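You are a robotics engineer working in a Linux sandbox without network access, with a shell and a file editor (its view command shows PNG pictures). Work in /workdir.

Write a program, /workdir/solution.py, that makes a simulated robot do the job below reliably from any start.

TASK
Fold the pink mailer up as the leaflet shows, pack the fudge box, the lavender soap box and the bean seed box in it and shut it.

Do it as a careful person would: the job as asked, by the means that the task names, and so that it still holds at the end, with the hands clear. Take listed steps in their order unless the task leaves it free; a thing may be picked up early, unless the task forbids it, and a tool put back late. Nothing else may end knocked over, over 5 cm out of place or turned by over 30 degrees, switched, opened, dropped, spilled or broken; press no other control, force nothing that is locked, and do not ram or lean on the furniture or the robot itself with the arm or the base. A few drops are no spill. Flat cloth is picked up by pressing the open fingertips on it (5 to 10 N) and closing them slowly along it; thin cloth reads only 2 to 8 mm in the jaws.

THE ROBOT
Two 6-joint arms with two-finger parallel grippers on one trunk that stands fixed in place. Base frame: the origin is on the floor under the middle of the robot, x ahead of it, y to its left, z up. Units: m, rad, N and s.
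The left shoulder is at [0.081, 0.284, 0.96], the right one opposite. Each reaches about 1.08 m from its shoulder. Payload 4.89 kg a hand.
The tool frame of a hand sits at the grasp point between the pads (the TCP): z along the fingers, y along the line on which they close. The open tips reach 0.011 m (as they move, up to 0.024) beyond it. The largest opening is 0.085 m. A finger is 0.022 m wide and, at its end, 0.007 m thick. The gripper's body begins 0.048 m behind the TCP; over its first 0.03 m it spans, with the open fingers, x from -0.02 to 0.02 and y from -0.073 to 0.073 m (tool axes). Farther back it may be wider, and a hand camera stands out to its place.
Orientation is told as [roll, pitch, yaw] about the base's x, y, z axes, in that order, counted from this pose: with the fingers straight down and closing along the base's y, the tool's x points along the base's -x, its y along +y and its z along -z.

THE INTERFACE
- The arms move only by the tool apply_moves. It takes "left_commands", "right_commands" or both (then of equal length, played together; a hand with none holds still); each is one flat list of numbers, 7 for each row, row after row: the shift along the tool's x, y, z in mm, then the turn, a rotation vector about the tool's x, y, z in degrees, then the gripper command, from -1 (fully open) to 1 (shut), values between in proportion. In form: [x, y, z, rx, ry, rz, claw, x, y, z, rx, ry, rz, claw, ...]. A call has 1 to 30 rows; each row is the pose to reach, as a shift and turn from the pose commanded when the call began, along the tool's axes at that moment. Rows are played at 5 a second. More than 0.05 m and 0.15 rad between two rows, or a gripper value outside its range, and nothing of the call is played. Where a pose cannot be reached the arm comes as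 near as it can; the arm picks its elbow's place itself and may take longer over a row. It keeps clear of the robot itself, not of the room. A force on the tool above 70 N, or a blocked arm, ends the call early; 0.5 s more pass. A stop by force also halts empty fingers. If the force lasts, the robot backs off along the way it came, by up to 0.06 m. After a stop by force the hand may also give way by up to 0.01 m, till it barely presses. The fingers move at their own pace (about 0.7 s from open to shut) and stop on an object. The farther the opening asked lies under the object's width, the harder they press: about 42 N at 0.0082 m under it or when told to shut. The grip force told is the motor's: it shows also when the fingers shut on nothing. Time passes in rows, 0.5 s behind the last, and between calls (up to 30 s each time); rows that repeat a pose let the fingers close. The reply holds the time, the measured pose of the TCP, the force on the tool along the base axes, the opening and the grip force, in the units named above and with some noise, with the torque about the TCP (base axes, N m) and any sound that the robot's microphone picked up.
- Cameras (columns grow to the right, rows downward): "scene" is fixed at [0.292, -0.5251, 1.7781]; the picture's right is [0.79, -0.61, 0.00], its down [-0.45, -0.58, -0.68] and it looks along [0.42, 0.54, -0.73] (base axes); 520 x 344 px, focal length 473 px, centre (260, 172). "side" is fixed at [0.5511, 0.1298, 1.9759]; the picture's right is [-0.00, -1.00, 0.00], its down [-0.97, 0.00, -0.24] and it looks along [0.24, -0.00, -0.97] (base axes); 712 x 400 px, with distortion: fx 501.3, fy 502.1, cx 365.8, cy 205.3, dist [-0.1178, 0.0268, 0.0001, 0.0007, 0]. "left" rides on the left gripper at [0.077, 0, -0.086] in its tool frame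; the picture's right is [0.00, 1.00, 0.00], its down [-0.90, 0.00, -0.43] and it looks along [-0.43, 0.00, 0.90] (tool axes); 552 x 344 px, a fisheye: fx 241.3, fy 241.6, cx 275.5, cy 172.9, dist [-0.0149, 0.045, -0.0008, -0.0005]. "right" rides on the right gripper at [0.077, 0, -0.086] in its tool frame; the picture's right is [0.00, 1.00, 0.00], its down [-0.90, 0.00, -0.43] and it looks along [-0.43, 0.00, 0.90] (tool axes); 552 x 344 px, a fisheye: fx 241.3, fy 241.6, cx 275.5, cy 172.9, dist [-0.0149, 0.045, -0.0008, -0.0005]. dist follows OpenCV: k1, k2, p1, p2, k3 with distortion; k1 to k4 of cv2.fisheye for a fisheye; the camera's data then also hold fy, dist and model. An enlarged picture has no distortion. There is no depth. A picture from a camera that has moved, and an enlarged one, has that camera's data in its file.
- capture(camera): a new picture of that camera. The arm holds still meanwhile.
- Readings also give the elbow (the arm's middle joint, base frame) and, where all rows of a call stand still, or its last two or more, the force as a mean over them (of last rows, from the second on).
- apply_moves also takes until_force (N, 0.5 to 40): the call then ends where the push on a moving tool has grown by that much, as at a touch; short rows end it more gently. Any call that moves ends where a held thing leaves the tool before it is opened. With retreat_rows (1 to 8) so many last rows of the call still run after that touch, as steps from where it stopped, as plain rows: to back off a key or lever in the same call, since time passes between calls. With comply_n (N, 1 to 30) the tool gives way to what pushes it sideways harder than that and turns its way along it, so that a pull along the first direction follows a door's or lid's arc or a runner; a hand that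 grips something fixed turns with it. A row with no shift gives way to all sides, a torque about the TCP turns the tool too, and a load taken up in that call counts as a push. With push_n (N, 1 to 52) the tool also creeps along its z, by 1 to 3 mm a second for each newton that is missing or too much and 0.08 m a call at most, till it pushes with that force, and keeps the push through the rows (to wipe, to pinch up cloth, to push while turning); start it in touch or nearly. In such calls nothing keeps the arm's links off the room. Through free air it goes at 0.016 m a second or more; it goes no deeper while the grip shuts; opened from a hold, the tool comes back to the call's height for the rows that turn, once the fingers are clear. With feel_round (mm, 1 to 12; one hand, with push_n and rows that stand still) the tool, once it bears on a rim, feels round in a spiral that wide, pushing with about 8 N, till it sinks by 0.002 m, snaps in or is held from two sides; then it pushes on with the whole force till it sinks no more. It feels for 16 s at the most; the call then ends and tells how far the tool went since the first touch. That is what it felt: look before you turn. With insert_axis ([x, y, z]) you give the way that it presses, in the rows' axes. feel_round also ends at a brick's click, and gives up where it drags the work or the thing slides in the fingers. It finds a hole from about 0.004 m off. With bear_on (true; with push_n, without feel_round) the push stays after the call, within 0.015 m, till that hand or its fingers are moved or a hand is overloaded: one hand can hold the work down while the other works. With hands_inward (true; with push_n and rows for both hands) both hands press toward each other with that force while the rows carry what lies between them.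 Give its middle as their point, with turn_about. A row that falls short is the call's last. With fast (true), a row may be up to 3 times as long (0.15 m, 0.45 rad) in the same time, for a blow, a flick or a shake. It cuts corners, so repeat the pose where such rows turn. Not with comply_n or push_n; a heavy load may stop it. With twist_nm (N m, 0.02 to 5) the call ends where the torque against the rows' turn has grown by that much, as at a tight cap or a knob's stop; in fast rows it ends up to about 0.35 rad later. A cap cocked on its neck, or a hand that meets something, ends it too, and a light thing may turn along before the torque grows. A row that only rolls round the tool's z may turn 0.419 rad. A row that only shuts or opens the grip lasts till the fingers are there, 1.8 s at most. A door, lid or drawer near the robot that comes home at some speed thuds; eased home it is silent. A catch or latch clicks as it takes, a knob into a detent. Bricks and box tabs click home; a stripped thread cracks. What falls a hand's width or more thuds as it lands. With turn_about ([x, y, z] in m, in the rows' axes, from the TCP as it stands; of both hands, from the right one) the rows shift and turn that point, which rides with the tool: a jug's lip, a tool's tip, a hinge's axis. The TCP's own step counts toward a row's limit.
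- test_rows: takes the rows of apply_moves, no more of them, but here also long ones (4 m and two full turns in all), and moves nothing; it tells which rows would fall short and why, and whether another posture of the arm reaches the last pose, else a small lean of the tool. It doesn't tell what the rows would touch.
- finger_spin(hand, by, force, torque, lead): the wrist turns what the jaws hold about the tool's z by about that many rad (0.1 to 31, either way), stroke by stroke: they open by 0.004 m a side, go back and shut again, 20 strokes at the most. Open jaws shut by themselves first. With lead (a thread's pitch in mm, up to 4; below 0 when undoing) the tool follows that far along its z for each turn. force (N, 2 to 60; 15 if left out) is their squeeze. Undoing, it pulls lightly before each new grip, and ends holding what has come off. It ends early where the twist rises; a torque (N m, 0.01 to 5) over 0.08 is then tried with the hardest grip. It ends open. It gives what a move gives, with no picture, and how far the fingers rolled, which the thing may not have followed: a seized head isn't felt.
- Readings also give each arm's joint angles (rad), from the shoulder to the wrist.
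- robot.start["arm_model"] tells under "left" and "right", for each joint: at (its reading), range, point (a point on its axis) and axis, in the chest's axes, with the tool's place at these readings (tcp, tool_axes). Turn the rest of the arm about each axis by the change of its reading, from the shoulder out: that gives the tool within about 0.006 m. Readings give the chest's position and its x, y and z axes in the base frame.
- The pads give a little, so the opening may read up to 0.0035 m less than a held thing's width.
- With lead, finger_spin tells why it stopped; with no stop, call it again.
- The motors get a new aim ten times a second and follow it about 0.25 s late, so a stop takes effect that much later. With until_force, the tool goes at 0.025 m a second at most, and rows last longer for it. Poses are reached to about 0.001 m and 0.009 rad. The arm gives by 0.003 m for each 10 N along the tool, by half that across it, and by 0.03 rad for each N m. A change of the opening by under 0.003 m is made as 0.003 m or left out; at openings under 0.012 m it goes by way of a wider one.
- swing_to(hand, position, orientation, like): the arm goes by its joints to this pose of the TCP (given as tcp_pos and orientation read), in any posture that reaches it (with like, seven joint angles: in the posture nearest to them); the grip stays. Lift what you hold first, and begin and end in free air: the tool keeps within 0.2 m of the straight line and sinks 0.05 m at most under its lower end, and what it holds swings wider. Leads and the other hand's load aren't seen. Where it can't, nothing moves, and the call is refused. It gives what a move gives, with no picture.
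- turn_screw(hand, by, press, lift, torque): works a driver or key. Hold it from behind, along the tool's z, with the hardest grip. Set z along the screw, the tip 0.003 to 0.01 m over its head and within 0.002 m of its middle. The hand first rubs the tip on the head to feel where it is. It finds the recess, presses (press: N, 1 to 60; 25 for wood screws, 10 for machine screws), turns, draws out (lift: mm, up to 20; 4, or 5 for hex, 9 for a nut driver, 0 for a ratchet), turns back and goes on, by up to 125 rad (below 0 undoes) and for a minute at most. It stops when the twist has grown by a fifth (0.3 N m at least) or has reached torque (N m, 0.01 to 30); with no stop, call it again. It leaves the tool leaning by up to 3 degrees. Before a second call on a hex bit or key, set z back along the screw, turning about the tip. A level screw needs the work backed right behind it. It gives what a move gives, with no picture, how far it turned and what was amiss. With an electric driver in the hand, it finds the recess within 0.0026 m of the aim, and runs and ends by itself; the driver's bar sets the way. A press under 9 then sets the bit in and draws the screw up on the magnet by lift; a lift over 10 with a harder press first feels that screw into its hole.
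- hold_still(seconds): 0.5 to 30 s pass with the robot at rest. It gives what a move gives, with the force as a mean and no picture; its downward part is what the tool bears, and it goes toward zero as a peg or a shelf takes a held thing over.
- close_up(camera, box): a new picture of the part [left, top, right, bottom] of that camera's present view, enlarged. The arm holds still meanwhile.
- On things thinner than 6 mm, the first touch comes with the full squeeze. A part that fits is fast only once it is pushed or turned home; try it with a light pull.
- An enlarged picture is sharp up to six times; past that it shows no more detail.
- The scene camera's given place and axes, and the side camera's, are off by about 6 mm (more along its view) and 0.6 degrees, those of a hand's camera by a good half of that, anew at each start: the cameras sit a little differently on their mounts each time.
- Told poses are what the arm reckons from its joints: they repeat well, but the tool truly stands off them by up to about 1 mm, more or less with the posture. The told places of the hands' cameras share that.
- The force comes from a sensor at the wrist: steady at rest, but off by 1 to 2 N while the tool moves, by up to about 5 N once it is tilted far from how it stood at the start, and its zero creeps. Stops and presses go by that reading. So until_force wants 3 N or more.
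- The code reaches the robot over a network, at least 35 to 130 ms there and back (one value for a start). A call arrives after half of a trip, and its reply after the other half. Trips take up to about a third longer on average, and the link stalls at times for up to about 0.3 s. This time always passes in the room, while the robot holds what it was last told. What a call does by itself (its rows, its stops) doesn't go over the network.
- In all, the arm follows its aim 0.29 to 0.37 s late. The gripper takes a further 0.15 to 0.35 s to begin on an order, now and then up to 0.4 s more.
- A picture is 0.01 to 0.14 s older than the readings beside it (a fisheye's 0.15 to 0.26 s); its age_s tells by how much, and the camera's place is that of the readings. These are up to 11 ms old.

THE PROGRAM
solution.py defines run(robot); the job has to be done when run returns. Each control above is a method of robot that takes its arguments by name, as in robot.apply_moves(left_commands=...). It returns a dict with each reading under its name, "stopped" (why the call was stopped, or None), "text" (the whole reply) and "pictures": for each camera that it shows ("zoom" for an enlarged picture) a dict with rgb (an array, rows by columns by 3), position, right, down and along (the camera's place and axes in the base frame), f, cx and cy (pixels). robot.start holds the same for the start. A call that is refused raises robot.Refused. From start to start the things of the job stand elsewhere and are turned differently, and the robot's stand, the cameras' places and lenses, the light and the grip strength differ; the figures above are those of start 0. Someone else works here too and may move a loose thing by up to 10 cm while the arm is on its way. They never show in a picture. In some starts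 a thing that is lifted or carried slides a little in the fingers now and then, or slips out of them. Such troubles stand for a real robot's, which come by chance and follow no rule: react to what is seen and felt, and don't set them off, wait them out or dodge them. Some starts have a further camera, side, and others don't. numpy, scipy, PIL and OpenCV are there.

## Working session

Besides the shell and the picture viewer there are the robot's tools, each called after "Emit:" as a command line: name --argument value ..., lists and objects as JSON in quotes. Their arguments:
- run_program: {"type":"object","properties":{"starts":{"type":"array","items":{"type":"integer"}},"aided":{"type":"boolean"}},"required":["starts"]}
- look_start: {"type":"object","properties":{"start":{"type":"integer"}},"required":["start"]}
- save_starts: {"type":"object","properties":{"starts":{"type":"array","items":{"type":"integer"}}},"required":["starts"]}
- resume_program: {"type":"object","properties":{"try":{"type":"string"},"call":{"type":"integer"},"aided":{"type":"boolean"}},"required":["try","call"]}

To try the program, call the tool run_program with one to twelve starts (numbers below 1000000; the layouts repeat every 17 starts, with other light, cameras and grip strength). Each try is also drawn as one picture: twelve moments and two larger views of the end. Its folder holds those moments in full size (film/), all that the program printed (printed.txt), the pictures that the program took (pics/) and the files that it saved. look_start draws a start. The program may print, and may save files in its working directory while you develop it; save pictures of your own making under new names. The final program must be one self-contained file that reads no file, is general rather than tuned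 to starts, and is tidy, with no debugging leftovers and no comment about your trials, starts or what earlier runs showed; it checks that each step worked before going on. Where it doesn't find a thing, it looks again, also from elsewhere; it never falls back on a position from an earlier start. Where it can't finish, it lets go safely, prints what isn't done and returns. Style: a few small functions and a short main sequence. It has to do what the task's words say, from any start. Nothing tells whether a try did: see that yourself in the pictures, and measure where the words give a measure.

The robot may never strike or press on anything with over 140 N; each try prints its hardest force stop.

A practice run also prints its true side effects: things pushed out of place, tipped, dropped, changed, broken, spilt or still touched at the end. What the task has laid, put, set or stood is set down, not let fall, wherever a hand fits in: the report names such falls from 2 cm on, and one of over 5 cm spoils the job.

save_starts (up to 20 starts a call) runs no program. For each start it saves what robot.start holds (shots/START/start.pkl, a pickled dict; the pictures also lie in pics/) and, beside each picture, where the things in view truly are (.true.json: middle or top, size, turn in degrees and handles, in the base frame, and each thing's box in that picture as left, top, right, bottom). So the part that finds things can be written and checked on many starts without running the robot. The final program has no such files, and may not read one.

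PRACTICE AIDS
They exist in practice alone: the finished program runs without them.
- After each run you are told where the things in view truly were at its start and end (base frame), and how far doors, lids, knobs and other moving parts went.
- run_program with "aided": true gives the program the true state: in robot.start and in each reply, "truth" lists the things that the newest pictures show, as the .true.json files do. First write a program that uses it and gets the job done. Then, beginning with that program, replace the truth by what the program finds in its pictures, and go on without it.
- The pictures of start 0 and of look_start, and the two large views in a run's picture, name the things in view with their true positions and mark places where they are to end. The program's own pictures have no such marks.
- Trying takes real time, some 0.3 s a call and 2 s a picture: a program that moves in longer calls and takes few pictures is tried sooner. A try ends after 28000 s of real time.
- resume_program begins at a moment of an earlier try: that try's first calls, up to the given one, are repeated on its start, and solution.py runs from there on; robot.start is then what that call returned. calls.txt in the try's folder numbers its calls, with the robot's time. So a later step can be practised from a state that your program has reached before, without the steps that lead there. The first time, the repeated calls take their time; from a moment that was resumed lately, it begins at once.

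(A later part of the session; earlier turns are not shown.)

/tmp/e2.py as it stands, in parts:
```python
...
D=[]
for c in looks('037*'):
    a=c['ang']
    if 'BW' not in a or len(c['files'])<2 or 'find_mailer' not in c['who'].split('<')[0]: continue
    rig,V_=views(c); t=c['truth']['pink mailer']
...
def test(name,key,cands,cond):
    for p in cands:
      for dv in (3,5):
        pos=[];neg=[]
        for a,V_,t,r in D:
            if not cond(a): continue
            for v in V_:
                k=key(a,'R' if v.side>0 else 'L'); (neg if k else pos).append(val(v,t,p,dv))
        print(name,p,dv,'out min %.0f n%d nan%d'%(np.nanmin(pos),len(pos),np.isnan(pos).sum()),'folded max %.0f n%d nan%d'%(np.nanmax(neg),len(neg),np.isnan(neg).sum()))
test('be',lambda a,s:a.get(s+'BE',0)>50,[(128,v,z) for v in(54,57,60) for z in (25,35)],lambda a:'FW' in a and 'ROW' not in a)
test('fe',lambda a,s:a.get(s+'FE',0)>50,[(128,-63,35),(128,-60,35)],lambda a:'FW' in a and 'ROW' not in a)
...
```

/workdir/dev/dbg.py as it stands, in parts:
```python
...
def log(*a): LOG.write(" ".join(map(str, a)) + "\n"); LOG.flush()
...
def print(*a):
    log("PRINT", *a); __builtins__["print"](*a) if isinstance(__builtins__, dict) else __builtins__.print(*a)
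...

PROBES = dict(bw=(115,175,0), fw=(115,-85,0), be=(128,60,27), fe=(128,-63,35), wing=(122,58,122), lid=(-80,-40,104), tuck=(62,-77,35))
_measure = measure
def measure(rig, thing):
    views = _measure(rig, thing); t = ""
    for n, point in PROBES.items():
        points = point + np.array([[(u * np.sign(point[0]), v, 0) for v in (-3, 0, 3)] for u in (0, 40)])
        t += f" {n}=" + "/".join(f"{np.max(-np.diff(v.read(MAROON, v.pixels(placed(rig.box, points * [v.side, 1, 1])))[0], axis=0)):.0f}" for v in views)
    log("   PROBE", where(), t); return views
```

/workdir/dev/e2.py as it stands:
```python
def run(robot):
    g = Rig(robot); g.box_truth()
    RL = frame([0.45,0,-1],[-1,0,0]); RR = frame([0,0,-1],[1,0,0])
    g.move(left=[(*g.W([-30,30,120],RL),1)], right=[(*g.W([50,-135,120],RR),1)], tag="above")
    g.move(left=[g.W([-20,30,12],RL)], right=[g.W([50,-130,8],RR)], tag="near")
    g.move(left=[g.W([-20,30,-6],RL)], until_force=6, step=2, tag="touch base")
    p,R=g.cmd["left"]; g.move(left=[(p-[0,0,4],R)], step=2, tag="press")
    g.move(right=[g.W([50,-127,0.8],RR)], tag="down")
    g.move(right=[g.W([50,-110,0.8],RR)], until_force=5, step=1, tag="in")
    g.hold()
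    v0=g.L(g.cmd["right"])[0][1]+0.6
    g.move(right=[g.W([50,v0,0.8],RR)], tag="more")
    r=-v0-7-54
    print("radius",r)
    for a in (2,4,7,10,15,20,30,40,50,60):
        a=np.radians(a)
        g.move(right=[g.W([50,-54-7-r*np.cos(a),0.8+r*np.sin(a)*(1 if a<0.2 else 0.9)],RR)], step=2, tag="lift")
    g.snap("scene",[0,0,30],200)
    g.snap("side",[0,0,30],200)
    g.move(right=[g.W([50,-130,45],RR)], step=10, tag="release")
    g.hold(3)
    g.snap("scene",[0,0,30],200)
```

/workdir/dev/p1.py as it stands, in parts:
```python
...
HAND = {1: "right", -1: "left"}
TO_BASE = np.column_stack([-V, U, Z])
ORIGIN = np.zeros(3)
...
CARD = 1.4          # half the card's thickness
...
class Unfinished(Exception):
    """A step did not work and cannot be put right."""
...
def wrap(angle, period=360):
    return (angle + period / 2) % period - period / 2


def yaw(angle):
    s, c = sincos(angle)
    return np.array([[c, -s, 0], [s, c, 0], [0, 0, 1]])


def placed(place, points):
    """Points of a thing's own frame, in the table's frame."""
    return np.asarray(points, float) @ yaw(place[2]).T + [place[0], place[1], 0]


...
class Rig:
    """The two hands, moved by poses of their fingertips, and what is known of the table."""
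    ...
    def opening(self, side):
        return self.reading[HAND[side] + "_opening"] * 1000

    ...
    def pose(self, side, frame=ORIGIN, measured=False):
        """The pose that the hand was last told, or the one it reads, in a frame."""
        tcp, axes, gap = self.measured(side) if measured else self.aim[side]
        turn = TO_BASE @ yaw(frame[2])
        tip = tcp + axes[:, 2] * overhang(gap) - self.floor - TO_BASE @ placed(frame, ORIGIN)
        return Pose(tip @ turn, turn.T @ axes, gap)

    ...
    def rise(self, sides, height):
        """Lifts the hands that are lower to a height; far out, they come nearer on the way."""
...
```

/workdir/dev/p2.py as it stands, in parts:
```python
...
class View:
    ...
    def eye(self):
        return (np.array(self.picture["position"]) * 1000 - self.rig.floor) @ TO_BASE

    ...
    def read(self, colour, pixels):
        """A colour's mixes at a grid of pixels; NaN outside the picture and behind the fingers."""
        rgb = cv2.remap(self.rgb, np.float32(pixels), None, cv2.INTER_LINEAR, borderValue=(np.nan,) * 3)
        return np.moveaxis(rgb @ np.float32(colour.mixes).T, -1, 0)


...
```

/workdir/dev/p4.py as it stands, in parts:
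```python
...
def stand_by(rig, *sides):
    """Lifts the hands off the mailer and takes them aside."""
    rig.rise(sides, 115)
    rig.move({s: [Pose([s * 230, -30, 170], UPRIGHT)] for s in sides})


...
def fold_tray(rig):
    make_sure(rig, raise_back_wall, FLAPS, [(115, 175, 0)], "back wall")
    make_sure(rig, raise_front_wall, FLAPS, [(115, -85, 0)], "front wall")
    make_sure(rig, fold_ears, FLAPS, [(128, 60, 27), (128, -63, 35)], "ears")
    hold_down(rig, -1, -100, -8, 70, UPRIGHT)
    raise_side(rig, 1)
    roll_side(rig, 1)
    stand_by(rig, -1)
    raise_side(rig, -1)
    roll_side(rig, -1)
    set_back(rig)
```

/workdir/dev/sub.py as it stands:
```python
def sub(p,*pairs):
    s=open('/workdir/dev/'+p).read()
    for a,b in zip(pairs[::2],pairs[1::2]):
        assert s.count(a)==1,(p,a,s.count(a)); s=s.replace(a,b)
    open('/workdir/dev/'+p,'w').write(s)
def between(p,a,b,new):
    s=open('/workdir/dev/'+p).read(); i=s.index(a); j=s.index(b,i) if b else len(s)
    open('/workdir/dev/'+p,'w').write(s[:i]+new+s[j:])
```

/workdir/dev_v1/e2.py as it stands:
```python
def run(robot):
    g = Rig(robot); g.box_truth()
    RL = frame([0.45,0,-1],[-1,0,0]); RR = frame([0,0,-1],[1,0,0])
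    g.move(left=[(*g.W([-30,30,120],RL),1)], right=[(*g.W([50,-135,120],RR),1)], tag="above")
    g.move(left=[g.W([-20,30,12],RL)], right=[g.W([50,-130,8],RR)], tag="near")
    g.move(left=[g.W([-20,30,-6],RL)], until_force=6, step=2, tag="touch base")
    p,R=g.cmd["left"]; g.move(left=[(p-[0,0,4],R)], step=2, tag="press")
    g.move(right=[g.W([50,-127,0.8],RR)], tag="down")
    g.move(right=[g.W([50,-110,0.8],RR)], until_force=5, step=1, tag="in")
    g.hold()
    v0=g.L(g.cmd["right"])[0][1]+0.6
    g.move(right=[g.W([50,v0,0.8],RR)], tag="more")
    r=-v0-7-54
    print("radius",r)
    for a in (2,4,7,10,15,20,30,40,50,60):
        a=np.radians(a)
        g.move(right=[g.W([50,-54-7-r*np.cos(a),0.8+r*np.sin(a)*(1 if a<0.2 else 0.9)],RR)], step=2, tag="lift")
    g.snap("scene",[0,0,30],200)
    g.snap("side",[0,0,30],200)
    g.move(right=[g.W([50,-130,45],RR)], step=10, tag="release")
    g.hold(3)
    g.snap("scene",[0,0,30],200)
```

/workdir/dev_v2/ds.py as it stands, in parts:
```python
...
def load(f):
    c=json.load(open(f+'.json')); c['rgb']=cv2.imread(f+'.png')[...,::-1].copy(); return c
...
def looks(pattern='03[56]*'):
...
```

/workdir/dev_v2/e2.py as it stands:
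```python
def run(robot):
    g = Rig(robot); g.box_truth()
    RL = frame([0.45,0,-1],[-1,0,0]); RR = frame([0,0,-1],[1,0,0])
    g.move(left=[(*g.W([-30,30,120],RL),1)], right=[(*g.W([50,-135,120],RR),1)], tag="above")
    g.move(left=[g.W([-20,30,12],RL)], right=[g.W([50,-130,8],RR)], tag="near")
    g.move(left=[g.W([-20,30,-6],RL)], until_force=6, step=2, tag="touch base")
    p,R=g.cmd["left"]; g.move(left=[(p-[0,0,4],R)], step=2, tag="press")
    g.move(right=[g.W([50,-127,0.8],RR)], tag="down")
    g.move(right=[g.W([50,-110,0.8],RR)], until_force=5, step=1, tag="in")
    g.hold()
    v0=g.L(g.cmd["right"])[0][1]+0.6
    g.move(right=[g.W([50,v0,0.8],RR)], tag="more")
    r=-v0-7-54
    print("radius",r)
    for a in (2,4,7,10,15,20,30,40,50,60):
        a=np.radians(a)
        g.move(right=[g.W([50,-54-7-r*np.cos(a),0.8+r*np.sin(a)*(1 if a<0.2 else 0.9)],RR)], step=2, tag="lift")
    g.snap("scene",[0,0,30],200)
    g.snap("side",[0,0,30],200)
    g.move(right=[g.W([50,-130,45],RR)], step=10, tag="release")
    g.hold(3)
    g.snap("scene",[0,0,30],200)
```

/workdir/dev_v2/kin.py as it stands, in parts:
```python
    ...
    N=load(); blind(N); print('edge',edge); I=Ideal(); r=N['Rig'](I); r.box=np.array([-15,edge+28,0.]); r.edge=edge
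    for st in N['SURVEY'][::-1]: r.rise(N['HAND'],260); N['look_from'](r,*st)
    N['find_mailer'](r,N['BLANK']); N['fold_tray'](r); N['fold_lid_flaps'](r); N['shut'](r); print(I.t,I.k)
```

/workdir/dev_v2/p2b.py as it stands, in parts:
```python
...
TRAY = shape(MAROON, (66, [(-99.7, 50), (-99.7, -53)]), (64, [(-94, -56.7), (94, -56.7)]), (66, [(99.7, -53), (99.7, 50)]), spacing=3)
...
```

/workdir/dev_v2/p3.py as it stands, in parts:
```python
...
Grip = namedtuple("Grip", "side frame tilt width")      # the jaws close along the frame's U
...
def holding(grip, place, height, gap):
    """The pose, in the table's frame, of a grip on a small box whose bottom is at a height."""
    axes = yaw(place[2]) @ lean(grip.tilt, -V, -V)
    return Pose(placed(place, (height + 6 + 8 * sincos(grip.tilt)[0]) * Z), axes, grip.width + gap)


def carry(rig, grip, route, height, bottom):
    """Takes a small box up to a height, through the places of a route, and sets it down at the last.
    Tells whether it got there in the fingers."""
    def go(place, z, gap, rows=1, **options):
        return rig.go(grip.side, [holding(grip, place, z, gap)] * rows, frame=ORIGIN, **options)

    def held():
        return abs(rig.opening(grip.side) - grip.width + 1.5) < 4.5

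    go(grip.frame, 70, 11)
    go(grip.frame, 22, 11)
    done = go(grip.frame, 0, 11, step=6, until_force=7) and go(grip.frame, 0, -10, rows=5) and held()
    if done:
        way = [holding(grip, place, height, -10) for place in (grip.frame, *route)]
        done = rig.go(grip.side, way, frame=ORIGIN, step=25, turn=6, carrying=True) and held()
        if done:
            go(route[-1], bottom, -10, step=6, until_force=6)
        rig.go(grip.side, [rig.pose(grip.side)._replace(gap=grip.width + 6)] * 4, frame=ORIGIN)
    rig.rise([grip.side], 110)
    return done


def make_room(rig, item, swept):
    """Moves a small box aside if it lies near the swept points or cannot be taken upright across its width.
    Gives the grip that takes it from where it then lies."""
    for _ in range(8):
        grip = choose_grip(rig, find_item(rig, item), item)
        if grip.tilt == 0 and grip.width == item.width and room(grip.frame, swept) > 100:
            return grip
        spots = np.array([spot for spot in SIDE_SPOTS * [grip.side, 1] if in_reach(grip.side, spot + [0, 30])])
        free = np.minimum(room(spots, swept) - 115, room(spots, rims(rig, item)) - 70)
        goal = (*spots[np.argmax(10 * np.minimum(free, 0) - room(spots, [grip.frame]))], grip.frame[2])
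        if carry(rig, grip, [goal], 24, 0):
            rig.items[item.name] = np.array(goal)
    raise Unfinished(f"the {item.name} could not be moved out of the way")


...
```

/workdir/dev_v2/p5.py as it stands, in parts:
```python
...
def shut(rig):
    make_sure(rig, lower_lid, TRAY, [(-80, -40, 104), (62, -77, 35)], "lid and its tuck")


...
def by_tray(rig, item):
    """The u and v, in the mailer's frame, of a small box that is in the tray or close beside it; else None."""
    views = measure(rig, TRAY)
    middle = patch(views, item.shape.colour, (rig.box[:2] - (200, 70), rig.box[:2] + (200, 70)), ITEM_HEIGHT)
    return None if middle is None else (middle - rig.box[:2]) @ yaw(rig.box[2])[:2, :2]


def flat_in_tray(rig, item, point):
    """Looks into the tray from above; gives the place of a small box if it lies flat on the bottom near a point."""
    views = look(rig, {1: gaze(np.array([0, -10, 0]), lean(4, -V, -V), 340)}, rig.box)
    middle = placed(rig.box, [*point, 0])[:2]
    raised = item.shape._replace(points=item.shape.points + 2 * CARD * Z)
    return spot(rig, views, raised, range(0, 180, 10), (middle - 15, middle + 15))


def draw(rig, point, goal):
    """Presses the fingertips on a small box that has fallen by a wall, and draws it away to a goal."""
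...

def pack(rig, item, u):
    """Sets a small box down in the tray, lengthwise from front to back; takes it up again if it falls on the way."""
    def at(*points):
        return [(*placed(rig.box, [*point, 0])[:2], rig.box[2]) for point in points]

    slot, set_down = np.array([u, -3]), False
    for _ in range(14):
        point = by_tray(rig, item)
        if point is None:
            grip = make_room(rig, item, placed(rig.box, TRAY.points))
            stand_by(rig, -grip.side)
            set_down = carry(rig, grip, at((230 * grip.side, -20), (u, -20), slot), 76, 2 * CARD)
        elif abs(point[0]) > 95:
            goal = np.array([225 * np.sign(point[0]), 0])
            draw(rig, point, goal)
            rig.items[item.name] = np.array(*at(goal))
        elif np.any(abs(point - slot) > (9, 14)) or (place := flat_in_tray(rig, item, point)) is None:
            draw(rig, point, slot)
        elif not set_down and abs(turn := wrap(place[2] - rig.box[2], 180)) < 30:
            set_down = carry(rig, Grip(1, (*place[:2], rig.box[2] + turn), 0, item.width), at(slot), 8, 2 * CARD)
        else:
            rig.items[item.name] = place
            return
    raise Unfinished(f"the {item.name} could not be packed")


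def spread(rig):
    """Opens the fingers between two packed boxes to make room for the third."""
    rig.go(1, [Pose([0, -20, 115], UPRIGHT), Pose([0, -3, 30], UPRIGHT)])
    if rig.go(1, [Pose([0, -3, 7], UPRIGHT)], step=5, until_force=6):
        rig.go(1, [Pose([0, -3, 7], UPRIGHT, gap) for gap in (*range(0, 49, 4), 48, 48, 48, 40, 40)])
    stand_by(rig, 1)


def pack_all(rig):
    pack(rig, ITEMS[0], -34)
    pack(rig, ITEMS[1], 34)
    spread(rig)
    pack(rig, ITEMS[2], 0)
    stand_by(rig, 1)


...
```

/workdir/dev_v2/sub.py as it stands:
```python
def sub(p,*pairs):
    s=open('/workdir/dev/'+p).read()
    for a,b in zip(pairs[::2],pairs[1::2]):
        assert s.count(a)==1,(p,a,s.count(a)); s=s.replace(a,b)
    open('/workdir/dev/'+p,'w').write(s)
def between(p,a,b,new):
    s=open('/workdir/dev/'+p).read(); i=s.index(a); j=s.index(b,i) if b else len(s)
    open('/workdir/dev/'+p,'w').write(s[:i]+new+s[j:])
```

```bash
cd /workdir; cat > /tmp/e4.py <<'E'
exec(open('/tmp/e2.py').read().split("test('be'")[0].replace("looks('037*')","looks('03[67]*')").replace("if 'BW' not in a or","if abs(np.linalg.norm(np.array(load(c['files'][0])['along'])[:2]))>0.5 or 'BW' not in a or").replace("for dv in (3,5)","for dv in (3,)"))
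test('lid',lambda a,s:a.get('L',0)>50,[(75,80,140),(70,70,140),(70,60,140),(65,75,120),(70,50,150)],lambda a:a.get('L',0)>50 or 'TF' in a)
print(D[0][1][0].eye()-[*D[0][2][:2],0])
E
python3 /tmp/e4.py 2>&1 | grep -v Warn
```

```text
lid (75, 80, 140) 3 out min 43 n144 nan0 folded max 5 n16 nan0
lid (70, 70, 140) 3 out min 52 n144 nan0 folded max 5 n16 nan0
lid (70, 60, 140) 3 out min 49 n144 nan0 folded max 2 n16 nan0
lid (65, 75, 120) 3 out min 52 n144 nan0 folded max 7 n16 nan0
lid (70, 50, 150) 3 out min 47 n144 nan0 folded max 3 n16 nan0
[135.   -3.1 377.8]
```

```bash
cd /workdir/dev; python3 - <<'E'
from sub import *
sub('p4.py','[(115, -85, 0)]','[(125, -85, 0)]')
sub('dbg.py','fw=(115,-85,0)','fw=(125,-85,0)','lid=(-80,-40,104)','l0=(70,60,140), l1=(-70,5,150), lid=(-80,-40,104)')
sub('kin.py',"N['SURVEY']","N['STANDS']")
sub('p5.py','[(-80, -40, 104), (62, -77, 35)]','[(70, 60, 140), (-70, 5, 150), (-80, -40, 104), (62, -77, 35)]')
between('p3.py','def carry(','def make_room(','''def carry(rig, grip, route):
    """Takes a small box through the (place, height) pairs of a route and sets it down at the last.
    Tells whether it got there in the fingers."""
    def go(place, height, gap, rows=1, **options):
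        return rig.go(grip.side, [holding(grip, place, height, gap)] * rows, frame=ORIGIN, **options)

    def held():
        return abs(rig.opening(grip.side) - grip.width + 1.5) < 4.5

    go(grip.frame, 70, 11)
    go(grip.frame, 22, 11)
    done = go(grip.frame, 0, 11, step=6, until_force=7) and go(grip.frame, 0, -10, rows=5) and held()
    if done:
        way = [holding(grip, *stop, -10) for stop in [(grip.frame, route[0][1]), *route[:-1]]]
        done = rig.go(grip.side, way, frame=ORIGIN, step=25, turn=6, carrying=True) and held()
        if done:
            go(*route[-1], -10, step=6, until_force=6)
            done = held()
        rig.go(grip.side, [rig.pose(grip.side)._replace(gap=grip.width + 6)] * 4, frame=ORIGIN)
    rig.rise([grip.side], 110)
    return done


''')
sub('p3.py','carry(rig, grip, [goal], 24, 0)','carry(rig, grip, [(goal, 30), (goal, 0)])')
between('p5.py','def pack(','def spread(','''def pack(rig, item, u):
    """Sets a small box down in the tray, lengthwise from front to back; takes it up again if it falls on the way."""
    def at(*points):
        return [((*placed(rig.box, point)[:2], rig.box[2]), point[2]) for point in points]

    slot, point, set_down = np.array([u, -3]), None, False
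    for _ in range(14):
        if point is None:
            grip = make_room(rig, item, placed(rig.box, TRAY.points))
            stand_by(rig, -grip.side)
            route = [(230 * grip.side, -20, 30), (190 * grip.side, -20, 80), (u, -20, 80), (*slot, 80), (*slot, 2 * CARD)]
            set_down = carry(rig, grip, at(*route))
        elif abs(point[0]) > 95:
            goal = (225 * np.sign(point[0]), 0, 0)
            draw(rig, point, goal[:2])
            rig.items[item.name] = np.array(at(goal)[0][0])
        elif np.any(abs(point - slot) > (9, 14)) or (place := flat_in_tray(rig, item, point)) is None:
            draw(rig, point, slot)
        elif not set_down and abs(turn := wrap(place[2] - rig.box[2], 180)) < 30:
            set_down = carry(rig, Grip(1, (*place[:2], rig.box[2] + turn), 0, item.width), at((*slot, 8), (*slot, 2 * CARD)))
        else:
            rig.items[item.name] = place
            return
        point = by_tray(rig, item)
    raise Unfinished(f"the {item.name} could not be packed")


''')
sub('p5.py','''def pack_all(rig):
''','''def pack_all(rig):
    measure(rig, TRAY)
''')
E
cd ..; dev/all dbg.py; python3 dev/kin.py 570 620 2>&1 | tail -20; grep -n "STATE pack" runs/037_start42/log.txt runs/037_start34/log.txt | cut -c1-60
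```

```text
edge 570
fold:58<raise_front_wall:100 {'arms': 13} 
fold_ear_pair:120<fold_ears:140 {'sill': 25} 
fold_ear_pair:117<fold_ears:140 {'sill': 20} 
fold_ear_pair:120<fold_ears:140 {'sill': 25} 
raise_side:160<fold_tray:207 {'sill': 16} 
437.80000000000007 185
edge 620
raise_back_wall:85<make_sure:50 {'right elbow': 23} 
fold:58<raise_back_wall:86 {'right elbow': 31} 
fold:58<raise_front_wall:100 {'arms': 13} 
fold_ear_pair:117<fold_ears:140 {'sill': 22} 
close_lid:99<lower_lid:113 {'right elbow': 25} 
437.6000000000001 185
runs/037_start42/log.txt:426:STATE pack 357 {"floor": [0.0, 
runs/037_start42/log.txt:463:STATE pack 384 {"floor": [0.0, 
runs/037_start34/log.txt:293:STATE pack 243 {"floor": [0.0, 
runs/037_start34/log.txt:330:STATE pack 270 {"floor": [0.0, 
runs/037_start34/log.txt:373:STATE pack 302 {"floor": [0.0, 
```

```bash
cd /workdir/dev; python3 - <<'E'
from sub import *
sub('p3.py','go(*route[-1], -10, step=6, until_force=6)','go(*route[-1], -10, step=6, until_force=6, carrying=True)')
open('dbg.py','a').write('''
DROP = [None]
_rows = Rig.rows
def rows(s, side, way, frame, step, turn):
    out = _rows(s, side, way, frame, step, turn)
    if DROP[0] is not None and step == 25 and turn == 6:
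        for k, (tcp, axes, gap) in enumerate(out):
            p = ((tcp - s.floor) @ TO_BASE - [*s.box[:2], 0]) @ yaw(s.box[2])
            if p[2] > 60 and p[0] * side < DROP[0]:
                out[k:] = [(t, a, g + 16) for t, a, g in out[k:]]; log("DROP at", p); DROP[0] = None; break
    return out
Rig.rows = rows
def take_out(rig, item, side):
    place = rig.items[item.name]; turn = wrap(place[2] - rig.box[2], 180)
    at = lambda *ps: [((*placed(rig.box, p)[:2], rig.box[2]), p[2]) for p in ps]
    stand_by(rig, *HAND); u = (place[0] - rig.box[0])
    carry(rig, Grip(side, (*place[:2], rig.box[2] + turn), 0, item.width), at((u, -15, 80), (side * 270, -10, 80), (side * 270, -10, 0)))
    rig.items[item.name] = np.array(at((side * 270, -10, 0))[0][0])
def drops(rig, item, u, side, spots):
    for d in spots:
        DROP[0] = d; log("PRINT trial", d, COUNT[0]); pack(rig, item, u); take_out(rig, item, side)
''')
E
cd ..; dev/res 037_start34 270 "drops(rig, ITEMS[1], 34, 1, [190, 165, 150, 135, 120, 100, 70])"
```

```text
(no output)
```

Emit:
resume_program --try "037_start34" --call 270 --aided true

```text
start 34: the program ran to its end; ended at 1405 s after 548 calls; force stops 0; side effects: gift soap was dropped, not set down; lavender soap box was let fall 6 cm into its place; picture: runs/038_start34/film.png
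truly, at the start (base frame, m): pink mailer middle [0.796, 0.148, 0.741], turned -77.0 degrees; fudge box middle [0.816, 0.474, 0.749], turned -41.0 degrees; pink mailer inside top [0.8, 0.149, 0.743], turned -77.0 degrees; lavender soap box middle [0.84, -0.193, 0.749], turned -71.0 degrees; bean seed box middle [0.925, -0.216, 0.749], turned 3.0 degrees; pink mailer left front ear middle [0.687, 0.244, 0.741], turned to -0.0 degrees (shut 90.0, open 0.0); pink mailer left inner wall middle [0.75, 0.341, 0.741], turned to 0.0 degrees (shut 90.0, open 0.0); pink mailer left wall top middle [0.758, 0.308, 0.741], turned to 0.0 degrees (shut 90.0, open 0.0); pink mailer left outer wall middle [0.766, 0.274, 0.741], turned to -0.0 degrees (shut 90.0, open 0.0); pink mailer right front ear middle [0.741, 0.013, 0.741], turned to -0.0 degrees (shut 90.0, open 0.0); pink mailer front wall middle [0.713, 0.128, 0.741], turned to 0.0 degrees (shut 90.0, open 0.0); pink mailer left back ear middle [0.85, 0.283, 0.741], turned to 0.0 degrees (shut 90.0, open 0.0); pink mailer right inner wall middle [0.841, -0.046, 0.741], turned to 0.0 degrees (shut 90.0, open 0.0); pink mailer right wall top middle [0.834, -0.013, 0.741], turned to 0.0 degrees (shut 90.0, open 0.0); pink mailer right outer wall middle [0.826, 0.021, 0.741], turned to -0.0 degrees (shut 90.0, open 0.0); pink mailer back wall middle [0.879, 0.167, 0.741], turned to -0.0 degrees (shut 90.0, open 0.0)
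truly, at the end (base frame, m): pink mailer middle [0.714, 0.021, 0.741], turned -89.0 degrees; fudge box middle [0.713, 0.058, 0.752], turned 0.0 degrees; pink mailer inside top [0.718, 0.021, 0.743], turned -89.0 degrees; lavender soap box middle [0.711, -0.023, 0.752], turned -2.0 degrees; bean seed box middle [0.932, -0.38, 0.749], turned 3.0 degrees; pink mailer right lid wing middle [0.77, -0.06, 0.862], turned to 101.2 degrees (shut 90.0, open 0.0); pink mailer left lid wing middle [0.768, 0.105, 0.862], turned to 101.5 degrees (shut 90.0, open 0.0); pink mailer right wall top middle [0.715, -0.074, 0.805], turned to 84.6 degrees (shut 90.0, open 0.0); pink mailer left wall top middle [0.712, 0.117, 0.805], turned to 83.2 degrees (shut 90.0, open 0.0); pink mailer right outer wall middle [0.715, -0.077, 0.773], turned to 89.6 degrees (shut 90.0, open 0.0); pink mailer right front ear middle [0.685, -0.074, 0.772], turned to 89.5 degrees (shut 90.0, open 0.0); pink mailer left outer wall middle [0.712, 0.12, 0.773], turned to 89.6 degrees (shut 90.0, open 0.0); pink mailer right inner wall middle [0.715, -0.07, 0.774], turned to 94.7 degrees (shut 90.0, open 0.0); pink mailer left front ear middle [0.682, 0.116, 0.772], turned to 89.5 degrees (shut 90.0, open 0.0); pink mailer left inner wall middle [0.712, 0.113, 0.774], turned to 96.1 degrees (shut 90.0, open 0.0); pink mailer right back ear middle [0.746, -0.073, 0.772], turned to 89.5 degrees (shut 90.0, open 0.0)
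truly, parts that move: pink mailer left front ear turns from 90 (shut) to 0 (open) degrees: -0 at the start, -17.5 to 153.2 on the way, 89.5 at the end; pink mailer left inner wall turns from 90 (shut) to 0 (open) degrees: 0 at the start, 0 to 107.4 on the way, 96.1 at the end; pink mailer left wall top turns from 90 (shut) to 0 (open) degrees: 0 at the start, 0 to 99.5 on the way, 83.2 at the end; pink mailer left outer wall turns from 90 (shut) to 0 (open) degrees: -0 at the start, -0 to 90.4 on the way, 89.6 at the end; pink mailer right front ear turns from 90 (shut) to 0 (open) degrees: -0 at the start, -17.5 to 155.6 on the way, 89.5 at the end; pink mailer front wall turns from 90 (shut) to 0 (open) degrees: 0 at the start, -1.1 to 142.7 on the way, 89.6 at the end; pink mailer left back ear turns from 90 (shut) to 0 (open) degrees: 0 at the start, -27.2 to 141.7 on the way, 89.5 at the end; pink mailer right inner wall turns from 90 (shut) to 0 (open) degrees: 0 at the start, 0 to 109.3 on the way, 94.7 at the end
STOPPED the lavender soap box could not be packed
```

```bash
cd /workdir; dev/lg 038_start34 "PRINT|DROP|draw|SEE.*lav|carry.*(STOP|heard)|carry:5[0-9]*<pack" 170 | sed -E 's/\| box.*//' | head -120; grep " pic " runs/038_start34/log.txt | sed -E 's/^(#[0-9]+).*"pink mailer": (\[[^]]*\]).*"lavender soap box": (\[[^]]*\]).*/\1 \2 \3/' | awk '{k=$2$3$4$5$6$7; if(k!=p) print $1, k; p=k}'
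```

```text
== runs/038_start34
PRINT trial 190 270
 SEE find_item:437<make_room lavender soap box [319.6 848. -71.] agree 1.00 err [-2.4 -2. 0.]
#275 carry:523<pack t=593 | r [337.6 138.2 75.6] F[0.1 -0.1 -0.1] op45.2 
#276 carry:524<pack t=594 | r [337.7 138.5 27.9] F[-0.5 -0.3 0.3] op45.2 
#277 carry:525<pack t=596 | r [337.7 138.3 6.1] F[-0.1 -0.1 -0.3] op45.2 
#278 carry:525<pack t=598 | r [337.7 138.4 6.2] F[0. 0.2 -0.6] op34.0 
DROP at [167.7 -20. 110.2]
#279 carry:528<pack t=604 | r [34.2 -3.4 87.] F[0. -0.4 -0.7] op39.6 
#280 carry:532<pack t=605 | r [34.1 -3.6 87.3] F[0.1 -0.1 -0.4] op40.0 
#288 draw:989<pack t=615 | r [166.2 -22.8 70.] F[0.5 0.2 -0.2] 
#289 draw:990<pack t=618 | r [166.5 -23.5 19.] F[0.6 0.9 1.2] STOP row 12 (right hand): the force on the tool changed by as much as was asked; the commanded pose now lies
#290 draw:992<pack t=621 | r [224.2 -1.2 18.7] F[-3.5 -0.6 6.9] 
#292 stand_by:665<draw t=624 | r [230.4 -30.7 169.7] F[-0.6 0. -0.3] 
 SEE find_item:437<make_room lavender soap box [212.3 710.6 -4.4] agree 1.00 err [-1.7 -2.4 -0.4]
#303 carry:523<pack t=636 | r [230.9 0.5 76.2] F[-0.8 -0.3 -0.2] op45.2 
#304 carry:524<pack t=637 | r [230.9 0.4 28.2] F[-0.4 0.2 0.2] op45.2 
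#305 carry:525<pack t=639 | r [230.9 0.8 6.5] F[-0.3 -0.3 -0.1] op45.2 
#306 carry:525<pack t=640 | r [231.1 0.8 6.9] F[-0.2 -0.1 -0.3] op34.0 
#307 carry:528<pack t=644 | r [34.7 -4. 86.8] F[-0.2 0.1 -0.8] op34.0 
#308 carry:530<pack t=648 | r [34.7 -3.4 10.1] F[-0.1 0. -0.6] op34.0 
#309 carry:532<pack t=650 | r [34.8 -3.4 9.] F[-0.2 0.5 -0.1] op40.0 
 SEE flat_in_tray:980<pack lavender soap box [15.3 707.3 0.1] agree 1.00 err [-1.7 -0.7 0.1]
PRINT trial 165 328
 SEE find_item:437<make_room lavender soap box [250.6 699.2 0.4] agree 1.00 err [-2.4 -2.8 -0.6]
#333 carry:523<pack t=686 | r [268.6 -10.9 75.7] F[0.4 0.3 0.3] op44.8 
#334 carry:524<pack t=687 | r [268.8 -10.9 27.4] F[-0.3 0.2 0.1] op44.8 
#335 carry:525<pack t=689 | r [268.7 -10.6 5.3] F[-0.3 0.5 0.2] op44.8 
#336 carry:525<pack t=691 | r [268.8 -10.9 6.5] F[-0.2 0.5 -0.4] op34.0 
DROP at [145.4 -20. 110.2]
#337 carry:528<pack t=694 | r [34.3 -3.6 87.2] F[-0.2 0. -0.4] op39.6 
#338 carry:532<pack t=696 | r [34.6 -3.5 87.2] F[0.3 0.1 -0.1] op39.6 
#346 draw:989<pack t=706 | r [147.8 -23.5 69.8] F[0.6 0.3 -0.6] 
#347 draw:990<pack t=709 | r [147.6 -23.6 18.6] F[0.4 0.4 0.8] STOP row 12 (right hand): the force on the tool changed by as much as was asked; the commanded pose now lie
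#348 draw:992<pack t=712 | r [223.3 -0.9 18.9] F[-3.6 -0.1 6.3] 
#350 stand_by:665<draw t=715 | r [230.1 -30.1 169.9] F[-0.2 0.2 -0.9] 
#357 draw:989<pack t=723 | r [193.8 -0.3 70.3] F[0. 0.4 -0.7] 
#358 draw:990<pack t=726 | r [193.1 -0.3 13.6] F[-0.7 0.2 1.9] 
#360 stand_by:665<draw t=729 | r [230.4 -29.9 170.2] F[-0.9 0.6 -0.3] 
#367 draw:989<pack t=736 | r [193.7 -0.1 70.2] F[0. 0.5 -0.7] 
#368 draw:990<pack t=740 | r [193.2 -0.5 12.6] F[-0.6 0.3 0.2] 
#370 stand_by:665<draw t=742 | r [230. -29.9 170.1] F[-0.8 0.3 -0.3] 
#377 draw:989<pack t=750 | r [193.2 -0.1 70.2] F[0.7 0. -0.9] 
#378 draw:990<pack t=753 | r [192.9 -0.2 12.4] F[-0.5 0.2 1.4] 
#380 stand_by:665<draw t=756 | r [230.3 -30.6 170.2] F[-0.6 0.3 -0.9] 
#387 draw:989<pack t=764 | r [193.2 -0.2 70.2] F[0.4 0.5 -0.6] 
#388 draw:990<pack t=767 | r [193.2 -0.3 12.7] F[-0.6 0.8 1.2] 
#390 stand_by:665<draw t=770 | r [230. -30.6 169.9] F[-0.1 0.5 -0.2] 
#397 draw:989<pack t=777 | r [193.4 -0.4 70.4] F[0.6 1.1 -0.4] 
#398 draw:990<pack t=781 | r [193.3 -0.3 12.7] F[0.1 -0.1 1.3] 
#400 stand_by:665<draw t=783 | r [230.2 -30.5 170.] F[-0.2 0.8 0.1] 
#407 draw:989<pack t=791 | r [193.3 -0.2 69.9] F[0.4 0.9 -0.4] 
#408 draw:990<pack t=794 | r [193.3 -0.1 12.5] F[-0.5 0.8 0.8] 
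#410 stand_by:665<draw t=797 | r [230.4 -30.3 170.] F[-0.1 0.7 -0.1] 
 SEE find_item:437<make_room lavender soap box [204.5 711.6 3.1] agree 1.00 err [-2.5 -2.4 0.1]
#421 carry:523<pack t=808 | r [222.5 2.1 75.7] F[-0.1 0.1 0.4] op44.8 
#422 carry:524<pack t=809 | r [222.8 1.7 28.6] F[0. 0.3 0.3] op44.8 
#423 carry:525<pack t=811 | r [222.7 1.5 6.1] F[-0.4 0. 0.3] op44.8 
#424 carry:525<pack t=813 | r [222.5 1.6 6.8] F[0.3 0.5 0.] op34.0 
#425 carry:528<pack t=816 | r [33.9 -4.2 86.4] F[-0.3 -0.1 -0.2] op34.0 
#426 carry:530<pack t=820 | r [34.4 -3.6 9.7] F[-1.1 0.3 -0.3] op34.0 
#427 carry:532<pack t=822 | r [34.5 -3.4 8.5] F[-0.7 0.2 0.] op39.6 
 SEE flat_in_tray:980<pack lavender soap box [14.8 707.4 0.3] agree 1.00 err [-2.2 -0.6 -0.7]
PRINT trial 150 446
 SEE find_item:437<make_room lavender soap box [250.2 698.6 -0.2] agree 1.00 err [-1.8 -2.4 -0.2]
#451 carry:523<pack t=861 | r [268. -11.2 76.4] F[-0.4 0.3 0.3] op44.8 
#452 carry:524<pack t=862 | r [267.8 -11.2 27.7] F[-0.4 0.2 0.4] op44.8 
#453 carry:525<pack t=864 | r [268.1 -11.2 6.3] F[-0.6 0.7 0.] op44.8 
#454 carry:525<pack t=866 | r [268. -11.1 6.9] F[-0.5 0.4 -0.2] op34.0 
DROP at [145.4 -20. 110.2]
#455 carry:528<pack t=870 | r [33.9 -3.5 87.6] F[-0.5 -0.4 0.4] op39.6 
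#456 carry:532<pack t=871 | r [34. -3.6 87.7] F[-0.6 -0.3 0.1] op39.6 
#464 draw:989<pack t=881 | r [145. -22.2 70.2] F[0.7 0.7 -0.1] 
#465 draw:990<pack t=884 | r [145.3 -22.4 18.8] F[0.2 0.5 1.8] STOP row 12 (right hand): the force on the tool changed by as much as was asked; the commanded pose now lie
#466 draw:992<pack t=888 | r [223.6 0.4 18.8] F[-3.2 0. 6.4] 
#468 stand_by:665<draw t=890 | r [230.2 -30.2 169.] F[0. 0.9 -0.2] 
#475 draw:989<pack t=898 | r [193.1 -0.1 69.8] F[0.6 0.8 0.1] 
#476 draw:990<pack t=901 | r [192.5 -0.1 13.9] F[-0.2 0.3 -0.4] STOP row 12 (right hand): the force on the tool changed by as much as was asked; the commanded pose now li
#477 draw:992<pack t=903 | r [224.5 -1.5 12.1] F[-0.6 0.9 -0.2] 
#479 stand_by:665<draw t=906 | r [229.8 -30. 170.6] F[-0.3 0.8 -0.4] 
 SEE find_item:437<make_room lavender soap box [235.8 709.2 0.4] agree 1.00 err [-2.2 -2.8 0.4]
#490 carry:523<pack t=918 | r [253.1 0.1 77.] F[-0.3 0.4 -0.7] op45.2 
#491 carry:524<pack t=919 | r [253.3 -0.6 28.6] F[-0.2 0.2 0.3] op45.2 
#492 carry:525<pack t=920 | r [253.3 -0.3 6.8] F[-0.2 0.8 0.5] op45.2 
#493 carry:525<pack t=922 | r [253.4 -0.2 7.3] F[-0.4 0.4 -0.7] op34.0 
#494 carry:528<pack t=926 | r [34. -3.3 87.1] F[-0.1 -0.2 -0.6] op34.0 
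#495 carry:530<pack t=930 | r [33.9 -3. 10.2] F[-0.6 0.2 0.] op34.0 
#496 carry:532<pack t=931 | r [33.8 -3.2 9.3] F[-0.3 0.5 0.] op39.6 
 SEE flat_in_tray:980<pack lavender soap box [14.2 707.2 0.4] agree 0.97 err [-1.8 -0.8 0.4]
PRINT trial 135 515
 SEE find_item:437<make_room lavender soap box [250.2 699.5 0.4] agree 1.00 err [-1.8 -2.5 -0.6]
#520 carry:523<pack t=971 | r [268.1 -10.5 76.3] F[-0.3 0.9 -0.2] op45.2 
#521 carry:524<pack t=972 | r [268.1 -10.1 28.1] F[-0.7 0.2 -0.4] op45.2 
#522 carry:525<pack t=974 | r [268.1 -9.8 6.8] F[-0.1 0.7 -0.2] op45.2 
#523 carry:525<pack t=976 | r [268.1 -10. 7.3] F[-0.3 0.4 -0.3] op34.0 
DROP at [123.1 -20. 110.2]
#524 carry:528<pack t=980 | r [34.1 -3.1 88.4] F[-0.7 -0.2 -0.5] op40.0 
#525 carry:532<pack t=981 | r [34.2 -3.1 88.4] F[-0.4 -0.1 -0.3] op40.0 
#533 draw:989<pack t=990 | r [123.9 -22.6 70.5] F[0.6 0.5 -0.2] 
#534 draw:990<pack t=994 | r [124. -22.7 19.] F[0.5 -0.1 0.6] STOP row 12 (right hand): the force on the tool changed by as much as was asked; the commanded pose now lies
#535 draw:992<pack t=998 | r [223.8 -0.1 18.7] F[-3.3 -0.3 6.7] 
#537 stand_by:665<draw t=1001 | r [230.1 -29.9 170.2] F[-0.9 0.7 -0.5] 
 SEE find_item:437<make_room lavender soap box [205.5 711.1 2.4] agree 1.00 err [-2.5 -1.9 0.4]
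#548 carry:523<pack t=1012 | r [223.5 2.3 75.7] F[-0.2 -0.1 -0.6] op44.8 
#549 carry:524<pack t=1013 | r [223.5 2.5 27.9] F[0. 0.8 0.3] op44.8 
#550 carry:525<pack t=1015 | r [223.7 2.4 5.8] F[-0.1 0.5 -0.4] op44.8 
#551 carry:525<pack t=1017 | r [223.6 2.3 6.3] F[-0.2 0.4 -0.3] op34.0 
#552 carry:528<pack t=1020 | r [34. -3.6 86.5] F[-0.9 -0.1 -0.6] op34.0 
#553 carry:530<pack t=1024 | r [34. -3.1 9.2] F[-0.2 0.4 0.7] op34.0 
#554 carry:532<pack t=1026 | r [33.9 -3.2 8.8] F[-0.4 0.1 0.1] op39.6 
 SEE flat_in_tray:980<pack lavender soap box [14. 707.5 0.9] agree 0.97 err [-2. 0.5 0.9]
PRINT trial 120 573
 SEE find_item:437<make_room lavender soap box [250.4 698. -0.1] agree 1.00 err [-1.6 -2. -0.1]
#578 carry:523<pack t=1064 | r [269.1 -11.3 75.7] F[0. 0.7 0.4] op44.4 
#579 carry:524<pack t=1066 | r [269. -11.6 27.5] F[-0.5 0. 0.1] op44.4 
#580 carry:525<pack t=1067 | r [269.2 -11.4 6.] F[-0.1 0. 0.4] op44.4 
#581 carry:525<pack t=1069 | r [269.2 -11.5 6.6] F[-0.1 0.1 -0.7] op34.0 
DROP at [100.9 -20. 110.2]
#582 carry:528<pack t=1073 | r [34.2 -3.3 86.8] F[-0.3 0.1 -0.1] op39.6 
#583 carry:532<pack t=1074 | r [34.4 -3.2 87.] F[-0.6 0.2 -0.1] op39.6 
#273 [-16.0,706.0,1.0][322.0,850.0,-71.0]
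#285 [-16.0,706.0,1.0][156.0,691.0,-4.0]
#296 [-16.0,706.0,1.0][214.0,713.0,-4.0]
#314 [-16.0,706.0,1.0][17.0,708.0,0.0]
#331 [-16.0,706.0,1.0][253.0,702.0,1.0]
#343 [-16.0,706.0,1.0][130.0,691.0,3.0]
#354 [-16.0,706.0,1.0][206.0,714.0,3.0]
#414 [-16.0,706.0,1.0][207.0,714.0,3.0]
#432 [-16.0,706.0,1.0][17.0,708.0,1.0]
#449 [-16.0,706.0,1.0][252.0,701.0,0.0]
#461 [-16.0,706.0,1.0][126.0,689.0,-2.0]
#472 [-16.0,706.0,1.0][205.0,712.0,-2.0]
#483 [-16.0,706.0,1.0][238.0,712.0,0.0]
#501 [-16.0,706.0,1.0][16.0,708.0,0.0]
#518 [-16.0,706.0,1.0][252.0,702.0,1.0]
#530 [-16.0,706.0,1.0][107.0,690.0,2.0]
#541 [-16.0,706.0,1.0][208.0,713.0,2.0]
#559 [-16.0,706.0,1.0][16.0,707.0,0.0]
#576 [-16.0,706.0,1.0][252.0,700.0,0.0]
#588 [-16.0,706.0,1.0][107.0,686.0,8.0]
#599 [-16.0,706.0,1.0][131.0,693.0,8.0]
#610 [-16.0,706.0,1.0][208.0,713.0,8.0]
#628 [-16.0,706.0,1.0][17.0,708.0,0.0]
#645 [-16.0,706.0,1.0][252.0,701.0,0.0]
#657 [-16.0,706.0,1.0][39.0,690.0,-2.0]
#668 [-17.0,709.0,1.0][35.0,700.0,-2.0]
#679 [-19.0,711.0,1.0][31.0,705.0,-2.0]
#690 [-20.0,712.0,1.0][27.0,709.0,-2.0]
#701 [-21.0,713.0,1.0][25.0,710.0,-2.0]
#712 [-22.0,714.0,1.0][22.0,711.0,-2.0]
#764 [-21.0,714.0,1.0][22.0,711.0,-2.0]
#777 [-21.0,714.0,1.0][23.0,711.0,-2.0]
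```

```bash
cd /workdir; grep -n "STATE pack" runs/037_start35/log.txt runs/037_start48/log.txt | cut -c1-60; dev/res 037_start35 $(grep "STATE pack" runs/037_start35/log.txt | sed -n 2p | cut -d' ' -f3) "measure(rig, TRAY); item = ITEMS[1]
grip = make_room(rig, item, placed(rig.box, TRAY.points)); stand_by(rig, -1)
at = lambda *ps: [((*placed(rig.box, p)[:2], rig.box[2]), p[2]) for p in ps]
go = lambda place, h, gap, n=1, **o: rig.go(1, [holding(grip, place, h, gap)] * n, frame=ORIGIN, **o)
go(grip.frame, 70, 11); go(grip.frame, 22, 11); go(grip.frame, 0, 11, step=6); go(grip.frame, 0, -10, 5)
way = [holding(grip, *s, -10) for s in [(grip.frame, 80), *at((150, -20, 80), (34, -3, 80), *[(34, -8, 80), (34, -3, 80)] * 8)]]
print(rig.go(1, way, frame=ORIGIN, step=40, turn=8.5, carrying=True), rig.opening(1))
rig.rise([1], 110); print(by_tray(rig, item))"; grep "STATE pack" runs/037_start35/log.txt | sed -n 2p | cut -d' ' -f3
```

```text
runs/037_start35/log.txt:424:STATE pack 356 {"floor": [0.0, 
runs/037_start35/log.txt:461:STATE pack 383 {"floor": [0.0, 
runs/037_start35/log.txt:541:STATE pack 443 {"floor": [0.0, 
runs/037_start48/log.txt:289:STATE pack 241 {"floor": [0.0, 
runs/037_start48/log.txt:348:STATE pack 285 {"floor": [0.0, 
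runs/037_start48/log.txt:391:STATE pack 317 {"floor": [0.0, 
383
```

Emit:
resume_program --try "037_start35" --call 383 --aided true

```text
start 35: the program ran to its end; ended at 832 s after 22 calls; force stops 0; side effects: none; picture: runs/039_start35/film.png
truly, at the start (base frame, m): pink mailer middle [0.789, 0.048, 0.741], turned -12.0 degrees; fudge box middle [0.64, 0.233, 0.749], turned 59.0 degrees; pink mailer inside top [0.79, 0.052, 0.743], turned -12.0 degrees; lavender soap box middle [0.636, -0.174, 0.749], turned 110.0 degrees; bean seed box middle [0.854, -0.325, 0.749], turned -14.0 degrees; pink mailer left inner wall middle [0.595, 0.09, 0.741], turned to 0.0 degrees (shut 90.0, open 0.0); pink mailer left wall top middle [0.628, 0.083, 0.741], turned to 0.0 degrees (shut 90.0, open 0.0); pink mailer left back ear middle [0.691, 0.155, 0.741], turned to 0.0 degrees (shut 90.0, open 0.0); pink mailer left outer wall middle [0.662, 0.076, 0.741], turned to -0.0 degrees (shut 90.0, open 0.0); pink mailer left front ear middle [0.655, -0.009, 0.741], turned to -0.0 degrees (shut 90.0, open 0.0); pink mailer left lid wing middle [0.718, 0.237, 0.741], turned to 0.0 degrees (shut 90.0, open 0.0); pink mailer front wall middle [0.771, -0.035, 0.741], turned to 0.0 degrees (shut 90.0, open 0.0); pink mailer back wall middle [0.808, 0.132, 0.741], turned to -0.0 degrees (shut 90.0, open 0.0); pink mailer right front ear middle [0.887, -0.06, 0.741], turned to -0.0 degrees (shut 90.0, open 0.0); pink mailer lid middle [0.826, 0.213, 0.741], turned to -0.0 degrees (shut 90.0, open 0.0)
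truly, at the end (base frame, m): pink mailer middle [0.658, 0.013, 0.741], turned -88.0 degrees; fudge box middle [0.658, 0.047, 0.752], turned 1.0 degrees; pink mailer inside top [0.662, 0.014, 0.743], turned -88.0 degrees; lavender soap box middle [0.646, -0.128, 0.749], turned -178.0 degrees; bean seed box middle [0.854, -0.325, 0.749], turned -14.0 degrees; pink mailer left lid wing middle [0.711, 0.098, 0.862], turned to 100.6 degrees (shut 90.0, open 0.0); pink mailer right lid wing middle [0.716, -0.068, 0.862], turned to 101.1 degrees (shut 90.0, open 0.0); pink mailer left wall top middle [0.656, 0.109, 0.805], turned to 80.9 degrees (shut 90.0, open 0.0); pink mailer right wall top middle [0.661, -0.082, 0.805], turned to 81.5 degrees (shut 90.0, open 0.0); pink mailer left outer wall middle [0.656, 0.112, 0.773], turned to 89.6 degrees (shut 90.0, open 0.0); pink mailer right outer wall middle [0.661, -0.085, 0.773], turned to 89.6 degrees (shut 90.0, open 0.0); pink mailer left front ear middle [0.625, 0.108, 0.772], turned to 89.5 degrees (shut 90.0, open 0.0); pink mailer right front ear middle [0.63, -0.082, 0.772], turned to 89.5 degrees (shut 90.0, open 0.0); pink mailer left inner wall middle [0.656, 0.105, 0.775], turned to 98.3 degrees (shut 90.0, open 0.0); pink mailer right inner wall middle [0.661, -0.078, 0.775], turned to 97.8 degrees (shut 90.0, open 0.0); pink mailer left back ear middle [0.686, 0.109, 0.772], turned to 89.5 degrees (shut 90.0, open 0.0)
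truly, parts that move: pink mailer left inner wall turns from 90 (shut) to 0 (open) degrees: 0 at the start, -0.2 to 109.4 on the way, 98.3 at the end; pink mailer left wall top turns from 90 (shut) to 0 (open) degrees: 0 at the start, -0.2 to 99.6 on the way, 80.9 at the end; pink mailer left back ear turns from 90 (shut) to 0 (open) degrees: 0 at the start, -24.6 to 146.8 on the way, 89.5 at the end; pink mailer left outer wall turns from 90 (shut) to 0 (open) degrees: -0 at the start, -1.1 to 90.4 on the way, 89.6 at the end; pink mailer left front ear turns from 90 (shut) to 0 (open) degrees: -0 at the start, -18.3 to 153.6 on the way, 89.5 at the end; pink mailer left lid wing turns from 90 (shut) to 0 (open) degrees: 0 at the start, 0 to 171.2 on the way, 100.6 at the end; pink mailer front wall turns from 90 (shut) to 0 (open) degrees: 0 at the start, -1.1 to 143 on the way, 89.6 at the end; pink mailer back wall turns from 90 (shut) to 0 (open) degrees: -0 at the start, -0.6 to 145.3 on the way, 89.4 at the end
False 23.7
[144.6 -19.5]
```

```bash
cd /workdir; dev/res 037_start35 383 "measure(rig, TRAY); item = ITEMS[1]
grip = make_room(rig, item, placed(rig.box, TRAY.points)); stand_by(rig, -1)
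at = lambda *ps: [((*placed(rig.box, p)[:2], rig.box[2]), p[2]) for p in ps]
print(carry(rig, grip, at((275, -10, 12), (275, -10, 0)))); rig.items[item.name] = np.array(at((275, -10, 0))[0][0])
grip = make_room(rig, item, placed(rig.box, TRAY.points))
print(carry(rig, grip, at((230, -20, 30), (190, -20, 80), (34, -20, 80), (34, -3, 80), (34, -3, 3))))
print(by_tray(rig, item))"
```

```text
(no output)
```

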